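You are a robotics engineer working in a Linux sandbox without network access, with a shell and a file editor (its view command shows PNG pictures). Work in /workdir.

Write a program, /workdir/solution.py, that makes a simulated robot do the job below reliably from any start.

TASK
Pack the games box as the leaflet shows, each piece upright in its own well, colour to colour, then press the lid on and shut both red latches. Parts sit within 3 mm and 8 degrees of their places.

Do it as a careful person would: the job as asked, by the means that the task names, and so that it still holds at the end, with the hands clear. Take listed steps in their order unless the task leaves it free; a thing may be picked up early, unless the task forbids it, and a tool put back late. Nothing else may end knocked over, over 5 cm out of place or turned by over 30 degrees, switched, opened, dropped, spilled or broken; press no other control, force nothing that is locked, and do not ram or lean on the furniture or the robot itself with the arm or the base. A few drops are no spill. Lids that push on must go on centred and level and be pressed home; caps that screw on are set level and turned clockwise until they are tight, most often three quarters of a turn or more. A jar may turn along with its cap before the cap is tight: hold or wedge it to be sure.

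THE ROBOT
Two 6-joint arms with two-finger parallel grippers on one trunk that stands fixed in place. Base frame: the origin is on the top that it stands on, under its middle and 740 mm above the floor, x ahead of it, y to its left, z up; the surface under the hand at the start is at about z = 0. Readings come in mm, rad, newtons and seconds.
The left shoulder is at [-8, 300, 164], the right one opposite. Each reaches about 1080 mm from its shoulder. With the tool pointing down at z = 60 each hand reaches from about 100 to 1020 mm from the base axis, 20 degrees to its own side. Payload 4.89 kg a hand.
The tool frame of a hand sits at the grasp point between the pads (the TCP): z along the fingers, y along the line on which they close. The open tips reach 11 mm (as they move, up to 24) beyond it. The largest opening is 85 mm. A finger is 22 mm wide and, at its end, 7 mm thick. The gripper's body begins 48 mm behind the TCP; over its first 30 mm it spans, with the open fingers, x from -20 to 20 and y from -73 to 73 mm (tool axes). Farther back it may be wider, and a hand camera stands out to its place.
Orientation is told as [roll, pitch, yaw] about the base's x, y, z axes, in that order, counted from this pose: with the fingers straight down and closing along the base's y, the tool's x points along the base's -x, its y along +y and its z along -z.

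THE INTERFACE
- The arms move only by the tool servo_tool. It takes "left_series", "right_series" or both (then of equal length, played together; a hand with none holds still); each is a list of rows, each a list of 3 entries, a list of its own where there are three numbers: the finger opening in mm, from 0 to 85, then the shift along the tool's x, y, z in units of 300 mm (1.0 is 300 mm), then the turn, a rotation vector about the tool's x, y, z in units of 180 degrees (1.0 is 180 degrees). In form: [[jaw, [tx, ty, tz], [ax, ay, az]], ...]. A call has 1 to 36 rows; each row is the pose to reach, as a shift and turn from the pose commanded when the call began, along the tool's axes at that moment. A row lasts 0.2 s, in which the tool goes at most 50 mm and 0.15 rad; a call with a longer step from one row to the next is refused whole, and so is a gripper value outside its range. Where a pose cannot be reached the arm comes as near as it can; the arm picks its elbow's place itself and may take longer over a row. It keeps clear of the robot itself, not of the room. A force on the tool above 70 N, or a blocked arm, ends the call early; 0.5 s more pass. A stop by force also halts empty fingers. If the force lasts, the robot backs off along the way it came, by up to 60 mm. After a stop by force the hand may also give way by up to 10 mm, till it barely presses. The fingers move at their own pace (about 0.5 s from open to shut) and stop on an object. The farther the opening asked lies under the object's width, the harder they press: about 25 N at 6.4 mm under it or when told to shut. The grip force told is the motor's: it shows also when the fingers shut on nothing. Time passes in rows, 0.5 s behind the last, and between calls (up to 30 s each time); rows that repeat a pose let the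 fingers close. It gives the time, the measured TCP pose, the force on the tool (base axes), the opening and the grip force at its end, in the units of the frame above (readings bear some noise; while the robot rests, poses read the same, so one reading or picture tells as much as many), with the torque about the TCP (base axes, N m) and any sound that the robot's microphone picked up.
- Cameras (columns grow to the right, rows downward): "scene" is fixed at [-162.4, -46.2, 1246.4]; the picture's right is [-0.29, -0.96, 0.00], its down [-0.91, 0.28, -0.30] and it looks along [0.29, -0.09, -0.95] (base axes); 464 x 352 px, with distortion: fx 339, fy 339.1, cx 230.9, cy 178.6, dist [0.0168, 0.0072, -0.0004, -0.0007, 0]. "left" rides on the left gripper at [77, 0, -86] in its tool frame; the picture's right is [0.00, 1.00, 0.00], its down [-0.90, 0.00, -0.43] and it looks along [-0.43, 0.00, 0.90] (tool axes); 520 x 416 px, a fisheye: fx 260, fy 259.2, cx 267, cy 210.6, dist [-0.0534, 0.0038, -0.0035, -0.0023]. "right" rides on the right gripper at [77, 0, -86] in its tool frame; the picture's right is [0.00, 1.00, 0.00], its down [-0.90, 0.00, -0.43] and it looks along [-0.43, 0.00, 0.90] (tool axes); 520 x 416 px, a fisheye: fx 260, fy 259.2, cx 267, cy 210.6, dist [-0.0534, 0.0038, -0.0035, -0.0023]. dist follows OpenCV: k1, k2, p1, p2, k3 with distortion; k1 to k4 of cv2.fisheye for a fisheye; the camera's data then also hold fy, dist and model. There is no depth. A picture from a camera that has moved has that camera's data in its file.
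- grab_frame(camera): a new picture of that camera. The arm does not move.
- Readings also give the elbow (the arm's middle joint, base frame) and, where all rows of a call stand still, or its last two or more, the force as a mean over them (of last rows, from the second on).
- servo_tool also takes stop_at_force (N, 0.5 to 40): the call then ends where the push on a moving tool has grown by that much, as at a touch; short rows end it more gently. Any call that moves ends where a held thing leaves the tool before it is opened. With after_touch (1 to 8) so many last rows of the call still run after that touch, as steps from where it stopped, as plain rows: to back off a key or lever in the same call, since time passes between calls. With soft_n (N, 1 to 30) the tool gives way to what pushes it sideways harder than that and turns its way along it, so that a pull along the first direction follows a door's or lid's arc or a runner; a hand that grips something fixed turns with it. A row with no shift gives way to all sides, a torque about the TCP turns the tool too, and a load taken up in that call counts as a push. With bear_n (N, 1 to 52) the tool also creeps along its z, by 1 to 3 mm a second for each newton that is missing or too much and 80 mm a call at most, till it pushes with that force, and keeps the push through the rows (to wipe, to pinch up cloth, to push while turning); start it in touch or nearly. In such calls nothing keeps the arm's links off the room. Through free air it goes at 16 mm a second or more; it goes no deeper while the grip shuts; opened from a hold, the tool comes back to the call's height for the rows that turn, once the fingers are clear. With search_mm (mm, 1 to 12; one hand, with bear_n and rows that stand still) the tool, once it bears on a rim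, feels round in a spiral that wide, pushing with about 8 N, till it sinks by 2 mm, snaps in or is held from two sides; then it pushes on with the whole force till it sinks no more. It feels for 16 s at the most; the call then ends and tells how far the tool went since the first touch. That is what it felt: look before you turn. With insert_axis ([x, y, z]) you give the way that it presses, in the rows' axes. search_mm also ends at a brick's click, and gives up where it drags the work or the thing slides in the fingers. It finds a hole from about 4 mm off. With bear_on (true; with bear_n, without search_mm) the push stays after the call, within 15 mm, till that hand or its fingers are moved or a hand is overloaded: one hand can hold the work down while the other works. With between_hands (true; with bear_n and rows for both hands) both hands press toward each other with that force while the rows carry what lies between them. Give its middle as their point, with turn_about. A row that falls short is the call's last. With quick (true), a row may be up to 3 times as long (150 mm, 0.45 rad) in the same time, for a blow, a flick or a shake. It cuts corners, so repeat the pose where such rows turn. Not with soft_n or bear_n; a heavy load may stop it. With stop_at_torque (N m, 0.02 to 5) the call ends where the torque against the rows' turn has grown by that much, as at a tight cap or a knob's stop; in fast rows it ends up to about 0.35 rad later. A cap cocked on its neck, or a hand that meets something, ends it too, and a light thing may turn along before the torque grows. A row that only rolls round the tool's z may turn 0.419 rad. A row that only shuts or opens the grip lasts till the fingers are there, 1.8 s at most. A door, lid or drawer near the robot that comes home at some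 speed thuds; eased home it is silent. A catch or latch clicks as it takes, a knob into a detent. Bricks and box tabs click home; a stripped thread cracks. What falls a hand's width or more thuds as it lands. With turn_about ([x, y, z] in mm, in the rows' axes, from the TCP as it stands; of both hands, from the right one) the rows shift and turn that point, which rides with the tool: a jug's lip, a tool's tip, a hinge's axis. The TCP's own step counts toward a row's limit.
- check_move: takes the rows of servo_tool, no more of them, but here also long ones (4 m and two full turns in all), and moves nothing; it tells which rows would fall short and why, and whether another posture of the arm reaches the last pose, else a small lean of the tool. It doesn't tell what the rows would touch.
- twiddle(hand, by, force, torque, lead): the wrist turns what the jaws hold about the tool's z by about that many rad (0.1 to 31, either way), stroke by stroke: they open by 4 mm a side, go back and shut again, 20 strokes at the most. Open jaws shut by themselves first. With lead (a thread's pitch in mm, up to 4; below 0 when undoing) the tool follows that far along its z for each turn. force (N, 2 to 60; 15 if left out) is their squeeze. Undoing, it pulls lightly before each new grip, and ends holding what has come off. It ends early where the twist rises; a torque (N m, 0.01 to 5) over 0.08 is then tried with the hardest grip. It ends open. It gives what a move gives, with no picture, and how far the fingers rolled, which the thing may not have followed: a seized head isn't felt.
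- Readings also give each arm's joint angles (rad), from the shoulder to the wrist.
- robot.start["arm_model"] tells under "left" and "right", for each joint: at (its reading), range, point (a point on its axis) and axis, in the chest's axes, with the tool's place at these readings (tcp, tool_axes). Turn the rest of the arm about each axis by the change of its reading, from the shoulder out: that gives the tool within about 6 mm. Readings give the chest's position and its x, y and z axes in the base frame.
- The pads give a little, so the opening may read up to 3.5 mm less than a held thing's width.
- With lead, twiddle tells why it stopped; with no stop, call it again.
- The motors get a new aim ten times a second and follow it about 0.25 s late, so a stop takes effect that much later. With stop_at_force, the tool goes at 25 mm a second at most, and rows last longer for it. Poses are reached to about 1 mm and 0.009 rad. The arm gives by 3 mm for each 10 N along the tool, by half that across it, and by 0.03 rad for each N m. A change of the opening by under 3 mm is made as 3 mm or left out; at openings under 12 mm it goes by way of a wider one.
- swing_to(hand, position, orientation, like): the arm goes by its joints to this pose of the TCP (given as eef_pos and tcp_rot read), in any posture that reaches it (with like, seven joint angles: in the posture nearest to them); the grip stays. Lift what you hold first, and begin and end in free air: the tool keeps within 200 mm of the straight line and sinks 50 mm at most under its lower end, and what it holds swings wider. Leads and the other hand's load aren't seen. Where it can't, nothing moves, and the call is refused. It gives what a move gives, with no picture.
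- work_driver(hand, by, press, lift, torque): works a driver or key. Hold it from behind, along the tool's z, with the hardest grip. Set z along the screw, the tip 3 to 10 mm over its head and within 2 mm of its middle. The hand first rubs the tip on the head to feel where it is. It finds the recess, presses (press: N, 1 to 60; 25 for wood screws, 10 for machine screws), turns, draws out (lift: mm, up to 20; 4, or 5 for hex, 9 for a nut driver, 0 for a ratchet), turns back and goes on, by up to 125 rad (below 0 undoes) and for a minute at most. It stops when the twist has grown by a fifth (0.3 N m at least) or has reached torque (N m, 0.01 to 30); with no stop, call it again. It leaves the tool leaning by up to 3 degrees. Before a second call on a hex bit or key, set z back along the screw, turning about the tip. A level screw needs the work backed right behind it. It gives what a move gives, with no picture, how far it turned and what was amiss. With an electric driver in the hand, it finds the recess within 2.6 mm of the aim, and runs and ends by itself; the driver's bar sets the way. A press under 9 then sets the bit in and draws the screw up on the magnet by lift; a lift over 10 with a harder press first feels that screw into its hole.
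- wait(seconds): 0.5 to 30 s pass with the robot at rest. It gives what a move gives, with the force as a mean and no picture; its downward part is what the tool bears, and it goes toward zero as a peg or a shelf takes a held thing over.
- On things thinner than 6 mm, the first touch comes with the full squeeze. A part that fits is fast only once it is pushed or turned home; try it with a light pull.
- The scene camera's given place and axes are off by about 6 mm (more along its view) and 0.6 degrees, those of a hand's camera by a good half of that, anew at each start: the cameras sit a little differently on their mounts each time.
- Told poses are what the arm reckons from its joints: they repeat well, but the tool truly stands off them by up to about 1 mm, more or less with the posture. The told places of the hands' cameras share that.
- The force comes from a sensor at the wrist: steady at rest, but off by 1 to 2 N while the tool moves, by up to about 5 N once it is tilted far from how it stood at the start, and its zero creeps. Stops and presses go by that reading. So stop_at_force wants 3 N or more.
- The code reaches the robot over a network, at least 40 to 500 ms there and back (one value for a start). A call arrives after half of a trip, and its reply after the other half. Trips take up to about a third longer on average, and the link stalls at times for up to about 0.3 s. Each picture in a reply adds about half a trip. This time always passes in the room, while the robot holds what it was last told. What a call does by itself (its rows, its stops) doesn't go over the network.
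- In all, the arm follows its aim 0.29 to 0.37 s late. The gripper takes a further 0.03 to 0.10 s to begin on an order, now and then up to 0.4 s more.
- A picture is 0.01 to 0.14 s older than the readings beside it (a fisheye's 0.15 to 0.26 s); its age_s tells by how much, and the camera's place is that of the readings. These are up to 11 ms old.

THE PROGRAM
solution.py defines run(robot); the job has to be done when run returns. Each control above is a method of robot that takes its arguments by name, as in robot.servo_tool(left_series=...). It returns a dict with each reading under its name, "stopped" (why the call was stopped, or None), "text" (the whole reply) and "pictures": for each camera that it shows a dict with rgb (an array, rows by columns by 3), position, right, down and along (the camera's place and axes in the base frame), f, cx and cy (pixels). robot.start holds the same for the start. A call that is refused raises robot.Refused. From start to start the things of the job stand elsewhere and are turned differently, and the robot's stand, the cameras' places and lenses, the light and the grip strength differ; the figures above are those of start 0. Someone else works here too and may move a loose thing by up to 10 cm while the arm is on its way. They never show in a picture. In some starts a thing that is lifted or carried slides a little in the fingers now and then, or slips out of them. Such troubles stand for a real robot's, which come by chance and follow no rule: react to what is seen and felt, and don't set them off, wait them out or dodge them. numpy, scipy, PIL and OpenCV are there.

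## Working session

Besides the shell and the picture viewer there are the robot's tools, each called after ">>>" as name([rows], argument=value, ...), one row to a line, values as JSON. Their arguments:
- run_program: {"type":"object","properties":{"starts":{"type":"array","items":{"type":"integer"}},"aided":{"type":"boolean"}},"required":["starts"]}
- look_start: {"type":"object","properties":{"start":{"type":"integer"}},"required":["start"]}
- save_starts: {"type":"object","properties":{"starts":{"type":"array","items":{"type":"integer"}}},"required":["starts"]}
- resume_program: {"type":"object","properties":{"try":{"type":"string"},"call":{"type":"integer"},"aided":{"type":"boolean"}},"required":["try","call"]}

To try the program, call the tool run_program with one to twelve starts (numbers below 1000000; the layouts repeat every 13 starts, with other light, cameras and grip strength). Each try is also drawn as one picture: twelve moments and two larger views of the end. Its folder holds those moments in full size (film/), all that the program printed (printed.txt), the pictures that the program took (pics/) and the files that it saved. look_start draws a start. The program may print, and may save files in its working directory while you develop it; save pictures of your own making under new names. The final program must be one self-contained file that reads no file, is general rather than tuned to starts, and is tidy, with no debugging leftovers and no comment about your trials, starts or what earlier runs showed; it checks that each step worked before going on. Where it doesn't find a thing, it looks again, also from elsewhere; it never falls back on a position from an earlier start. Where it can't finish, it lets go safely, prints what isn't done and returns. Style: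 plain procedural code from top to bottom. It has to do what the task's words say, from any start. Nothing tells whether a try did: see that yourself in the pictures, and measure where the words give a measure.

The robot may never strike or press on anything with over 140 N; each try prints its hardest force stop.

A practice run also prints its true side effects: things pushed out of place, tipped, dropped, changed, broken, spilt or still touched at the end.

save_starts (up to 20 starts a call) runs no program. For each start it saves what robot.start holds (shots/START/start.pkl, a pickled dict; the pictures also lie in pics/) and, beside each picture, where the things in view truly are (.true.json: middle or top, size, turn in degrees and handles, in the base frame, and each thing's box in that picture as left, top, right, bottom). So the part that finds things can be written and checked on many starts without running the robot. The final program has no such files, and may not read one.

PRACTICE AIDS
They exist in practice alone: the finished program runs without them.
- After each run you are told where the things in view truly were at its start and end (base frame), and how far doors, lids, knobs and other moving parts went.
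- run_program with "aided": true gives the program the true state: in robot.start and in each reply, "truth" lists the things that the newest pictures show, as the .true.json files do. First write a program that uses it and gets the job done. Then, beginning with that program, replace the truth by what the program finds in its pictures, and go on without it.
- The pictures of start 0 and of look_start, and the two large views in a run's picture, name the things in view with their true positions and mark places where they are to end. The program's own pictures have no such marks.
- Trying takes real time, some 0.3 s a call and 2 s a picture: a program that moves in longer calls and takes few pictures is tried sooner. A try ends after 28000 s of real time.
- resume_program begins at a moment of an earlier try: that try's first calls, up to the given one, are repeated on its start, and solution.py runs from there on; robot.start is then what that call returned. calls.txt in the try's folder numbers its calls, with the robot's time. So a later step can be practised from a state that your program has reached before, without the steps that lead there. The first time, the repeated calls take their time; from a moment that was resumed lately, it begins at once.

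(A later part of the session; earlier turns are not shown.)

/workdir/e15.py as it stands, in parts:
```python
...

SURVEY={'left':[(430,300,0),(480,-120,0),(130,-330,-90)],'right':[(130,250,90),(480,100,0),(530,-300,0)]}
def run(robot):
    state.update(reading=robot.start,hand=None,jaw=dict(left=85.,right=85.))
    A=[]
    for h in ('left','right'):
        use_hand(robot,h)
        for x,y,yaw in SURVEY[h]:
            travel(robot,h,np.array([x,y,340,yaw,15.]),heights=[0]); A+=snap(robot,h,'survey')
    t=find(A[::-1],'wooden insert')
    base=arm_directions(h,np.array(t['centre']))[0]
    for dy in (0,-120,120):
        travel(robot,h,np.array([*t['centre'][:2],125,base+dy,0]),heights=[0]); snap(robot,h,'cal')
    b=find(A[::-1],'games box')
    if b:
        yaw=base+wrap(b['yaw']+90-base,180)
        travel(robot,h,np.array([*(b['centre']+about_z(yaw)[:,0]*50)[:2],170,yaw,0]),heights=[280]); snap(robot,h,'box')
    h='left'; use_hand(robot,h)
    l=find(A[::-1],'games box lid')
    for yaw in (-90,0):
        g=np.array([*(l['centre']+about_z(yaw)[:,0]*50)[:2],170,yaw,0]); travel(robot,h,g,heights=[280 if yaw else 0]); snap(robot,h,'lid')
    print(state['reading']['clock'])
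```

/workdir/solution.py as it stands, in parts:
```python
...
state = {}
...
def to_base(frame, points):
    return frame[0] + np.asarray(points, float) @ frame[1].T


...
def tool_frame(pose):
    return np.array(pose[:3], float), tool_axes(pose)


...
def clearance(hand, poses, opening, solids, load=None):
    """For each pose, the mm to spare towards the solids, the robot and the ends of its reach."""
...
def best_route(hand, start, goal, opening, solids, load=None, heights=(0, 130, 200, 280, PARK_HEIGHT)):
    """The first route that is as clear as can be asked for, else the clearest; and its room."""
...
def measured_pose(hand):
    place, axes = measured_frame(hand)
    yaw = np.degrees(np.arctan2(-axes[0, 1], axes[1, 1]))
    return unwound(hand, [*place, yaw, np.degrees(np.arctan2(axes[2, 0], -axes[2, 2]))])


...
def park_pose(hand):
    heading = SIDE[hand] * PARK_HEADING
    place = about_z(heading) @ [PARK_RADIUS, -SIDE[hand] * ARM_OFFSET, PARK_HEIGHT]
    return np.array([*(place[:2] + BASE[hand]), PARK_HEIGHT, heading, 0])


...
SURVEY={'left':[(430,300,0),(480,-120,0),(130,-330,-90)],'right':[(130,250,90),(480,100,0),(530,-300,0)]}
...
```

>>> run_program(starts=[13,14,15,16,18,19], aided=true)

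```text
start 13: the program crashed; ended at 15 s after 5 calls; force stops 0; side effects: none; picture: runs/015_start13/film.png
truly, at the start (base frame, mm): games box middle [200.0, 97.0, 29.0], turned 108.0 degrees; wooden insert middle [491.0, -269.0, 19.0], turned -37.0 degrees; pawn middle [209.0, -344.0, 20.0], turned -93.0 degrees; pawn middle [236.0, -115.0, 20.0], turned -90.0 degrees; pawn middle [246.0, -205.0, 20.0], turned 142.0 degrees; pawn middle [411.0, 100.0, 20.0], turned -169.0 degrees; die middle [40.0, -155.0, 11.0], turned 27.0 degrees; counter tub middle [179.0, -178.0, 17.0], turned -19.0 degrees; die middle [225.0, -390.0, 11.0], turned -116.0 degrees; counter tub middle [164.0, -329.0, 17.0], turned -20.0 degrees; sand timer middle [363.0, -37.0, 21.0], turned 81.0 degrees; card pack middle [427.0, -19.0, 21.0], turned 151.0 degrees; dice shaker middle [225.0, -286.0, 20.0], turned -5.0 degrees; games box lid middle [313.0, 409.0, 10.0], turned -172.0 degrees; cedar block middle [385.0, -770.0, 9.0], turned 98.0 degrees; linen box lid middle [190.0, -712.0, 10.0], turned -180.0 degrees
truly, at the end (base frame, mm): games box middle [200.0, 97.0, 29.0], turned 108.0 degrees; wooden insert middle [491.0, -269.0, 19.0], turned -37.0 degrees; pawn middle [209.0, -344.0, 20.0], turned -93.0 degrees; pawn middle [236.0, -115.0, 20.0], turned -90.0 degrees; pawn middle [246.0, -205.0, 20.0], turned 142.0 degrees; pawn middle [411.0, 100.0, 20.0], turned -169.0 degrees; die middle [40.0, -155.0, 11.0], turned 27.0 degrees; counter tub middle [179.0, -178.0, 17.0], turned -19.0 degrees; die middle [225.0, -390.0, 11.0], turned -116.0 degrees; counter tub middle [164.0, -329.0, 17.0], turned -20.0 degrees; sand timer middle [363.0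, -37.0, 21.0], turned 81.0 degrees; card pack middle [427.0, -19.0, 21.0], turned 151.0 degrees; dice shaker middle [225.0, -286.0, 20.0], turned -5.0 degrees; games box lid middle [313.0, 409.0, 10.0], turned -172.0 degrees; games box leaflet middle [582.0, 119.0, 133.0], turned -90.0 degrees; games box left latch middle [248.0, -48.0, 32.0], turned to 118.1 degrees (shut 0.0, open 120.0)
truly, parts that move: games box left latch turns from 0 (shut) to 120 (open) degrees: 118.1 at the start, 118.1 to 118.1 on the way, 118.1 at the end; games box right latch turns from 0 (shut) to 120 (open) degrees: 118.1 at the start, 118.1 to 118.1 on the way, 118.1 at the end
Traceback (most recent call last):
  File "solution.py", line 330, in run
    travel(robot,h,np.array([x,y,340,yaw,15.]),heights=[0]); A+=snap(robot,h,'survey')
    ~~~~~~^^^^^^^^^^^^^^^^^^^^^^^^^^^^^^^^^^^^^^^^^^^^^^^^^
  File "solution.py", line 286, in travel
    raise Setback("no clear route")
<run_path>.Setback: no clear route

start 14: the program crashed; ended at 14 s after 5 calls; force stops 0; side effects: none; picture: runs/015_start14/film.png
truly, at the start (base frame, mm): games box middle [225.0, 89.0, 29.0], turned 9.0 degrees; wooden insert middle [533.0, -212.0, 19.0], turned -177.0 degrees; pawn middle [140.0, -202.0, 20.0], turned -179.0 degrees; pawn middle [451.0, -35.0, 20.0], turned 92.0 degrees; pawn middle [72.0, -239.0, 20.0], turned -100.0 degrees; pawn middle [339.0, -105.0, 20.0], turned 18.0 degrees; die middle [89.0, -295.0, 11.0], turned -67.0 degrees; counter tub middle [429.0, 24.0, 17.0], turned -95.0 degrees; die middle [234.0, -136.0, 11.0], turned -82.0 degrees; counter tub middle [159.0, -134.0, 17.0], turned 87.0 degrees; sand timer middle [389.0, 279.0, 21.0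], turned -170.0 degrees; card pack middle [157.0, -259.0, 21.0], turned -57.0 degrees; dice shaker middle [295.0, -203.0, 20.0], turned 99.0 degrees; games box lid middle [312.0, 436.0, 10.0], turned -177.0 degrees; games box leaflet middle [586.0, 175.0, 133.0], turned -90.0 degrees; games box right latch middle [375.0, 113.0, 32.0], turned to 118.1 degrees (shut 0.0, open 120.0)
truly, at the end (base frame, mm): games box middle [225.0, 89.0, 29.0], turned 9.0 degrees; wooden insert middle [533.0, -212.0, 19.0], turned -177.0 degrees; pawn middle [140.0, -202.0, 20.0], turned -179.0 degrees; pawn middle [451.0, -35.0, 20.0], turned 92.0 degrees; pawn middle [72.0, -239.0, 20.0], turned -100.0 degrees; pawn middle [339.0, -105.0, 20.0], turned 18.0 degrees; die middle [89.0, -295.0, 11.0], turned -67.0 degrees; counter tub middle [429.0, 24.0, 17.0], turned -95.0 degrees; die middle [234.0, -136.0, 11.0], turned -82.0 degrees; counter tub middle [159.0, -134.0, 17.0], turned 87.0 degrees; sand timer middle [389.0, 279.0, 21.0], turned -170.0 degrees; card pack middle [157.0, -259.0, 21.0], turned -57.0 degrees; dice shaker middle [295.0, -203.0, 20.0], turned 99.0 degrees; games box lid middle [312.0, 436.0, 10.0], turned -177.0 degrees; games box right latch middle [375.0, 113.0, 32.0], turned to 118.1 degrees (shut 0.0, open 120.0); games box leaflet middle [586.0, 175.0, 133.0], turned -90.0 degrees
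truly, parts that move: games box right latch turns from 0 (shut) to 120 (open) degrees: 118.1 at the start, 118.1 to 118.1 on the way, 118.1 at the end
Traceback (most recent call last):
  File "solution.py", line 330, in run
    travel(robot,h,np.array([x,y,340,yaw,15.]),heights=[0]); A+=snap(robot,h,'survey')
    ~~~~~~^^^^^^^^^^^^^^^^^^^^^^^^^^^^^^^^^^^^^^^^^^^^^^^^^
  File "solution.py", line 286, in travel
    raise Setback("no clear route")
<run_path>.Setback: no clear route

start 15: the program crashed; ended at 21 s after 6 calls; force stops 0; side effects: none; picture: runs/015_start15/film.png
truly, at the start (base frame, mm): games box middle [255.0, 159.0, 29.0], turned -90.0 degrees; wooden insert middle [559.0, -199.0, 19.0], turned -20.0 degrees; pawn middle [242.0, -110.0, 20.0], turned 28.0 degrees; pawn middle [235.0, -184.0, 20.0], turned -176.0 degrees; pawn middle [53.0, 63.0, 20.0], turned -41.0 degrees; die middle [392.0, 204.0, 11.0], turned -165.0 degrees; counter tub middle [188.0, -71.0, 17.0], turned 175.0 degrees; counter tub middle [389.0, -19.0, 17.0], turned 164.0 degrees; sand timer middle [176.0, -10.0, 21.0], turned 120.0 degrees; card pack middle [407.0, 96.0, 21.0], turned 16.0 degrees; games box lid middle [292.0, 464.0, 10.0], turned -178.0 degrees; games box leaflet middle [580.0, 139.0, 133.0], turned -88.0 degrees; games box left latch middle [256.0, 312.0, 32.0], turned to 118.0 degrees (shut 0.0, open 120.0); games box right latch middle [255.0, 7.0, 32.0], turned to 118.0 degrees (shut 0.0, open 120.0)
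truly, at the end (base frame, mm): games box middle [255.0, 159.0, 29.0], turned -90.0 degrees; wooden insert middle [559.0, -199.0, 19.0], turned -20.0 degrees; pawn middle [242.0, -110.0, 20.0], turned 28.0 degrees; pawn middle [76.0, -187.0, 20.0], turned 72.0 degrees; pawn middle [235.0, -184.0, 20.0], turned -176.0 degrees; pawn middle [53.0, 63.0, 20.0], turned -41.0 degrees; die middle [392.0, 204.0, 11.0], turned -165.0 degrees; counter tub middle [188.0, -71.0, 17.0], turned 175.0 degrees; die middle [6.0, -243.0, 11.0], turned -161.0 degrees; counter tub middle [389.0, -19.0, 17.0], turned 164.0 degrees; sand timer middle [176.0, -10.0, 21.0], turned 120.0 degrees; card pack middle [407.0, 96.0, 21.0], turned 16.0 degrees; dice shaker middle [36.0, -81.0, 20.0], turned 31.0 degrees; games box lid middle [292.0, 464.0, 10.0], turned -178.0 degrees; games box leaflet middle [580.0, 139.0, 133.0], turned -88.0 degrees; games box right latch middle [255.0, 7.0, 32.0], turned to 118.0 degrees (shut 0.0, open 120.0)
truly, parts that move: games box left latch turns from 0 (shut) to 120 (open) degrees: 118 at the start, 118 to 118 on the way, 118 at the end; games box right latch turns from 0 (shut) to 120 (open) degrees: 118 at the start, 118 to 118 on the way, 118 at the end
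Traceback (most recent call last):
  File "solution.py", line 330, in run
    travel(robot,h,np.array([x,y,340,yaw,15.]),heights=[0]); A+=snap(robot,h,'survey')
    ~~~~~~^^^^^^^^^^^^^^^^^^^^^^^^^^^^^^^^^^^^^^^^^^^^^^^^^
  File "solution.py", line 286, in travel
    raise Setback("no clear route")
<run_path>.Setback: no clear route

start 16: the program crashed; ended at 16 s after 5 calls; force stops 0; side effects: none; picture: runs/015_start16/film.png
truly, at the start (base frame, mm): games box middle [251.0, 45.0, 29.0], turned -92.0 degrees; wooden insert middle [517.0, -343.0, 19.0], turned -164.0 degrees; pawn middle [141.0, -142.0, 20.0], turned 140.0 degrees; pawn middle [202.0, -305.0, 20.0], turned 121.0 degrees; pawn middle [397.0, -71.0, 20.0], turned 19.0 degrees; pawn middle [-11.0, -267.0, 20.0], turned -51.0 degrees; die middle [365.0, -145.0, 11.0], turned -154.0 degrees; counter tub middle [28.0, -109.0, 17.0], turned 3.0 degrees; die middle [264.0, -389.0, 11.0], turned 4.0 degrees; counter tub middle [33.0, -182.0, 17.0], turned -155.0 degrees; sand timer middle [242.0, -195.0, 21.0], turned -179.0 degrees; card pack middle [204.0, -400.0, 21.0], turned -84.0 degrees; dice shaker middle [292.0, -209.0, 20.0], turned 100.0 degrees; games box lid middle [298.0, 349.0, 10.0], turned 180.0 degrees; games box leaflet middle [571.0, 98.0, 133.0], turned -90.0 degrees; tennis ball middle [304.0, -488.0, 38.0], turned 62.0 degrees
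truly, at the end (base frame, mm): games box middle [251.0, 45.0, 29.0], turned -92.0 degrees; wooden insert middle [517.0, -343.0, 19.0], turned -164.0 degrees; pawn middle [141.0, -142.0, 20.0], turned 140.0 degrees; pawn middle [202.0, -305.0, 20.0], turned 121.0 degrees; pawn middle [397.0, -71.0, 20.0], turned 19.0 degrees; pawn middle [-11.0, -267.0, 20.0], turned -51.0 degrees; die middle [365.0, -145.0, 11.0], turned -154.0 degrees; counter tub middle [28.0, -109.0, 17.0], turned 3.0 degrees; die middle [264.0, -389.0, 11.0], turned 4.0 degrees; counter tub middle [33.0, -182.0, 17.0], turned -155.0 degrees; sand timer middle [242.0, -195.0, 21.0], turned -179.0 degrees; card pack middle [204.0, -400.0, 21.0], turned -84.0 degrees; dice shaker middle [292.0, -209.0, 20.0], turned 100.0 degrees; games box lid middle [298.0, 349.0, 10.0], turned 180.0 degrees; games box leaflet middle [571.0, 98.0, 133.0], turned -90.0 degrees; games box right latch middle [245.0, -107.0, 32.0], turned to 118.0 degrees (shut 0.0, open 120.0)
truly, parts that move: games box right latch turns from 0 (shut) to 120 (open) degrees: 118 at the start, 118 to 118 on the way, 118 at the end; games box left latch turns from 0 (shut) to 120 (open) degrees: 118 at the start, 118 to 118 on the way, 118 at the end
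Traceback (most recent call last):
  File "solution.py", line 330, in run
    travel(robot,h,np.array([x,y,340,yaw,15.]),heights=[0]); A+=snap(robot,h,'survey')
    ~~~~~~^^^^^^^^^^^^^^^^^^^^^^^^^^^^^^^^^^^^^^^^^^^^^^^^^
  File "solution.py", line 286, in travel
    raise Setback("no clear route")
<run_path>.Setback: no clear route

start 18: the program crashed; ended at 20 s after 6 calls; force stops 0; side effects: none; picture: runs/015_start18/film.png
truly, at the start (base frame, mm): games box middle [263.0, 161.0, 29.0], turned -91.0 degrees; wooden insert middle [542.0, -217.0, 19.0], turned -99.0 degrees; pawn middle [445.0, 114.0, 20.0], turned 15.0 degrees; die middle [363.0, -180.0, 11.0], turned 128.0 degrees; counter tub middle [393.0, 145.0, 17.0], turned 40.0 degrees; die middle [142.0, -37.0, 11.0], turned -133.0 degrees; counter tub middle [257.0, -183.0, 17.0], turned 174.0 degrees; sand timer middle [-31.0, -221.0, 21.0], turned -63.0 degrees; card pack middle [287.0, -23.0, 21.0], turned 9.0 degrees; dice shaker middle [369.0, -83.0, 20.0], turned -144.0 degrees; games box lid middle [306.0, 465.0, 10.0], turned -179.0 degrees; games box leaflet middle [581.0, 150.0, 133.0], turned -89.0 degrees; tennis ball middle [343.0, -380.0, 38.0], turned 57.0 degrees; ball dish middle [343.0, -380.0, 15.0], turned -123.0 degrees; games box right latch middle [259.0, 8.0, 32.0], turned to 118.0 degrees (shut 0.0, open 120.0); games box left latch middle [267.0, 313.0, 32.0], turned to 118.0 degrees (shut 0.0, open 120.0)
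truly, at the end (base frame, mm): games box middle [263.0, 161.0, 29.0], turned -91.0 degrees; wooden insert middle [542.0, -217.0, 19.0], turned -99.0 degrees; pawn middle [445.0, 114.0, 20.0], turned 15.0 degrees; pawn middle [35.0, -99.0, 20.0], turned -64.0 degrees; pawn middle [143.0, -209.0, 20.0], turned -87.0 degrees; pawn middle [107.0, 92.0, 20.0], turned -59.0 degrees; die middle [363.0, -180.0, 11.0], turned 128.0 degrees; counter tub middle [393.0, 145.0, 17.0], turned 40.0 degrees; die middle [142.0, -37.0, 11.0], turned -133.0 degrees; counter tub middle [257.0, -183.0, 17.0], turned 174.0 degrees; sand timer middle [-31.0, -221.0, 21.0], turned -63.0 degrees; card pack middle [287.0, -23.0, 21.0], turned 9.0 degrees; dice shaker middle [369.0, -83.0, 20.0], turned -144.0 degrees; games box lid middle [306.0, 465.0, 10.0], turned -179.0 degrees; games box leaflet middle [581.0, 150.0, 133.0], turned -89.0 degrees; games box right latch middle [259.0, 8.0, 32.0], turned to 118.0 degrees (shut 0.0, open 120.0)
truly, parts that move: games box right latch turns from 0 (shut) to 120 (open) degrees: 118 at the start, 118 to 118 on the way, 118 at the end; games box left latch turns from 0 (shut) to 120 (open) degrees: 118 at the start, 118 to 118 on the way, 118 at the end
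Traceback (most recent call last):
  File "solution.py", line 330, in run
    travel(robot,h,np.array([x,y,340,yaw,15.]),heights=[0]); A+=snap(robot,h,'survey')
    ~~~~~~^^^^^^^^^^^^^^^^^^^^^^^^^^^^^^^^^^^^^^^^^^^^^^^^^
  File "solution.py", line 286, in travel
    raise Setback("no clear route")
<run_path>.Setback: no clear route

start 19: the program crashed; ended at 19 s after 6 calls; force stops 0; side effects: none; picture: runs/015_start19/film.png
truly, at the start (base frame, mm): games box middle [303.0, 182.0, 29.0], turned -180.0 degrees; wooden insert middle [535.0, -228.0, 19.0], turned 143.0 degrees; pawn middle [284.0, -120.0, 20.0], turned -81.0 degrees; pawn middle [55.0, -105.0, 20.0], turned 114.0 degrees; pawn middle [141.0, -142.0, 20.0], turned 30.0 degrees; pawn middle [207.0, 3.0, 20.0], turned -179.0 degrees; die middle [365.0, -219.0, 11.0], turned -48.0 degrees; die middle [180.0, -253.0, 11.0], turned 141.0 degrees; counter tub middle [66.0, -197.0, 17.0], turned -39.0 degrees; sand timer middle [382.0, 5.0, 21.0], turned 35.0 degrees; card pack middle [208.0, -115.0, 21.0], turned 108.0 degrees; dice shaker middle [292.0, -14.0, 20.0], turned -59.0 degrees; games box lid middle [281.0, 408.0, 10.0], turned -179.0 degrees; games box leaflet middle [549.0, 158.0, 133.0], turned -91.0 degrees; games box left latch middle [456.0, 182.0, 33.0], turned to 117.8 degrees (shut 0.0, open 120.0); tennis ball middle [299.0, -393.0, 38.0], turned 78.0 degrees
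truly, at the end (base frame, mm): games box middle [303.0, 182.0, 29.0], turned -180.0 degrees; wooden insert middle [535.0, -228.0, 19.0], turned 143.0 degrees; pawn middle [284.0, -120.0, 20.0], turned -81.0 degrees; pawn middle [55.0, -105.0, 20.0], turned 114.0 degrees; pawn middle [141.0, -142.0, 20.0], turned 30.0 degrees; pawn middle [207.0, 3.0, 20.0], turned -179.0 degrees; die middle [365.0, -219.0, 11.0], turned -48.0 degrees; counter tub middle [86.0, 21.0, 17.0], turned 97.0 degrees; die middle [180.0, -253.0, 11.0], turned 141.0 degrees; counter tub middle [66.0, -197.0, 17.0], turned -39.0 degrees; sand timer middle [382.0, 5.0, 21.0], turned 35.0 degrees; card pack middle [208.0, -115.0, 21.0], turned 108.0 degrees; dice shaker middle [292.0, -14.0, 20.0], turned -59.0 degrees; games box lid middle [281.0, 408.0, 10.0], turned -179.0 degrees; games box leaflet middle [549.0, 158.0, 133.0], turned -91.0 degrees; games box left latch middle [456.0, 182.0, 33.0], turned to 117.8 degrees (shut 0.0, open 120.0)
truly, parts that move: games box left latch turns from 0 (shut) to 120 (open) degrees: 117.8 at the start, 117.8 to 117.8 on the way, 117.8 at the end; games box right latch turns from 0 (shut) to 120 (open) degrees: 118.1 at the start, 118.1 to 118.1 on the way, 118.1 at the end
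Traceback (most recent call last):
  File "solution.py", line 330, in run
    travel(robot,h,np.array([x,y,340,yaw,15.]),heights=[0]); A+=snap(robot,h,'survey')
    ~~~~~~^^^^^^^^^^^^^^^^^^^^^^^^^^^^^^^^^^^^^^^^^^^^^^^^^
  File "solution.py", line 286, in travel
    raise Setback("no clear route")
<run_path>.Setback: no clear route
```

```bash
ls /workdir/runs
```

```text
002_start4
003_start4
004_start4
005_start4
006_start4
007_start4
008_start4
009_start4
010_start4
011_start4
012_start4
013_start4
014_start4
015_start13
015_start14
015_start15
015_start16
015_start18
015_start19
```

```bash
cd /workdir; cat > t1.py <<'E'
from solution import *
state.update(hand=None)
def chk(SURVEY):
  for h in SURVEY:
    prev=None
    for v in SURVEY[h]:
        g=np.array([v[0],v[1],v[2],v[3],15.]); c=clearance(h,g,85,[])[0]
        cam=to_base(tool_frame(g),[77,0,-86])
        r=best_route(h,prev if prev is not None else park_pose(h),g,85,[],heights=[0]); prev=g
        print(h,v,round(c),cam.round(),round(r[1]),len(r[0]))
chk({'left':[(430,300,320,0),(470,-60,320,0),(130,-260,320,-90)],'right':[(140,220,320,90),(470,60,320,0),(530,-280,320,0)]})
for s in range(13):
    st=pickle.load(open(f'shots/{s}/start.pkl','rb')); state['reading']=st
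    print(s,[round(best_route('right',measured_pose('right'),park_pose('right'),85,[],heights=[360])[1]),round(best_route('left',measured_pose('left'),np.array([430,300,320,0,15.]),85,[],heights=[320])[1])],end=' ')
E
python3 t1.py
```

```text
left (430, 300, 320, 0) 229 [378. 300. 423.] 229 38
left (470, -60, 320, 0) 118 [418. -60. 423.] 118 14
left (130, -260, 320, -90) 55 [ 130. -208.  423.] 55 15
right (140, 220, 320, 90) 88 [140. 168. 423.] 64 71
right (470, 60, 320, 0) 118 [418.  60. 423.] 88 15
right (530, -280, 320, 0) 211 [ 478. -280.  423.] 118 13
0 [161, 126] 1 [254, 167] 2 [220, 229] 3 [160, 164] 4 [192, 226] 5 [188, 215] 6 [230, 226] 7 [227, 229] 8 [45, 177] 9 [233, 229] 10 [221, 185] 11 [253, 135] 12 [32, 216] 
```

```bash
cd /workdir; python3 - <<'E'
s=open('e15.py').read()
s=s.replace("SURVEY={'left':[(430,300,0),(480,-120,0),(130,-330,-90)],'right':[(130,250,90),(480,100,0),(530,-300,0)]}","SURVEY={'left':[(430,300,0),(470,-60,0),(130,-260,-90)],'right':[(140,220,90),(470,60,0),(530,-280,0)]}").replace('[x,y,340,yaw,15.]','[x,y,320,yaw,15.]')
s=s.replace("def run(robot):","def run(robot):\n    try: work(robot)\n    except Exception as e: print('EXC',repr(e))\ndef work(robot):")
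open('e15.py','w').write(s)
E
cat src/p1_head.py src/p4_plan.py src/p5_move.py e15.py > solution.py
```

```text
(no output)
```

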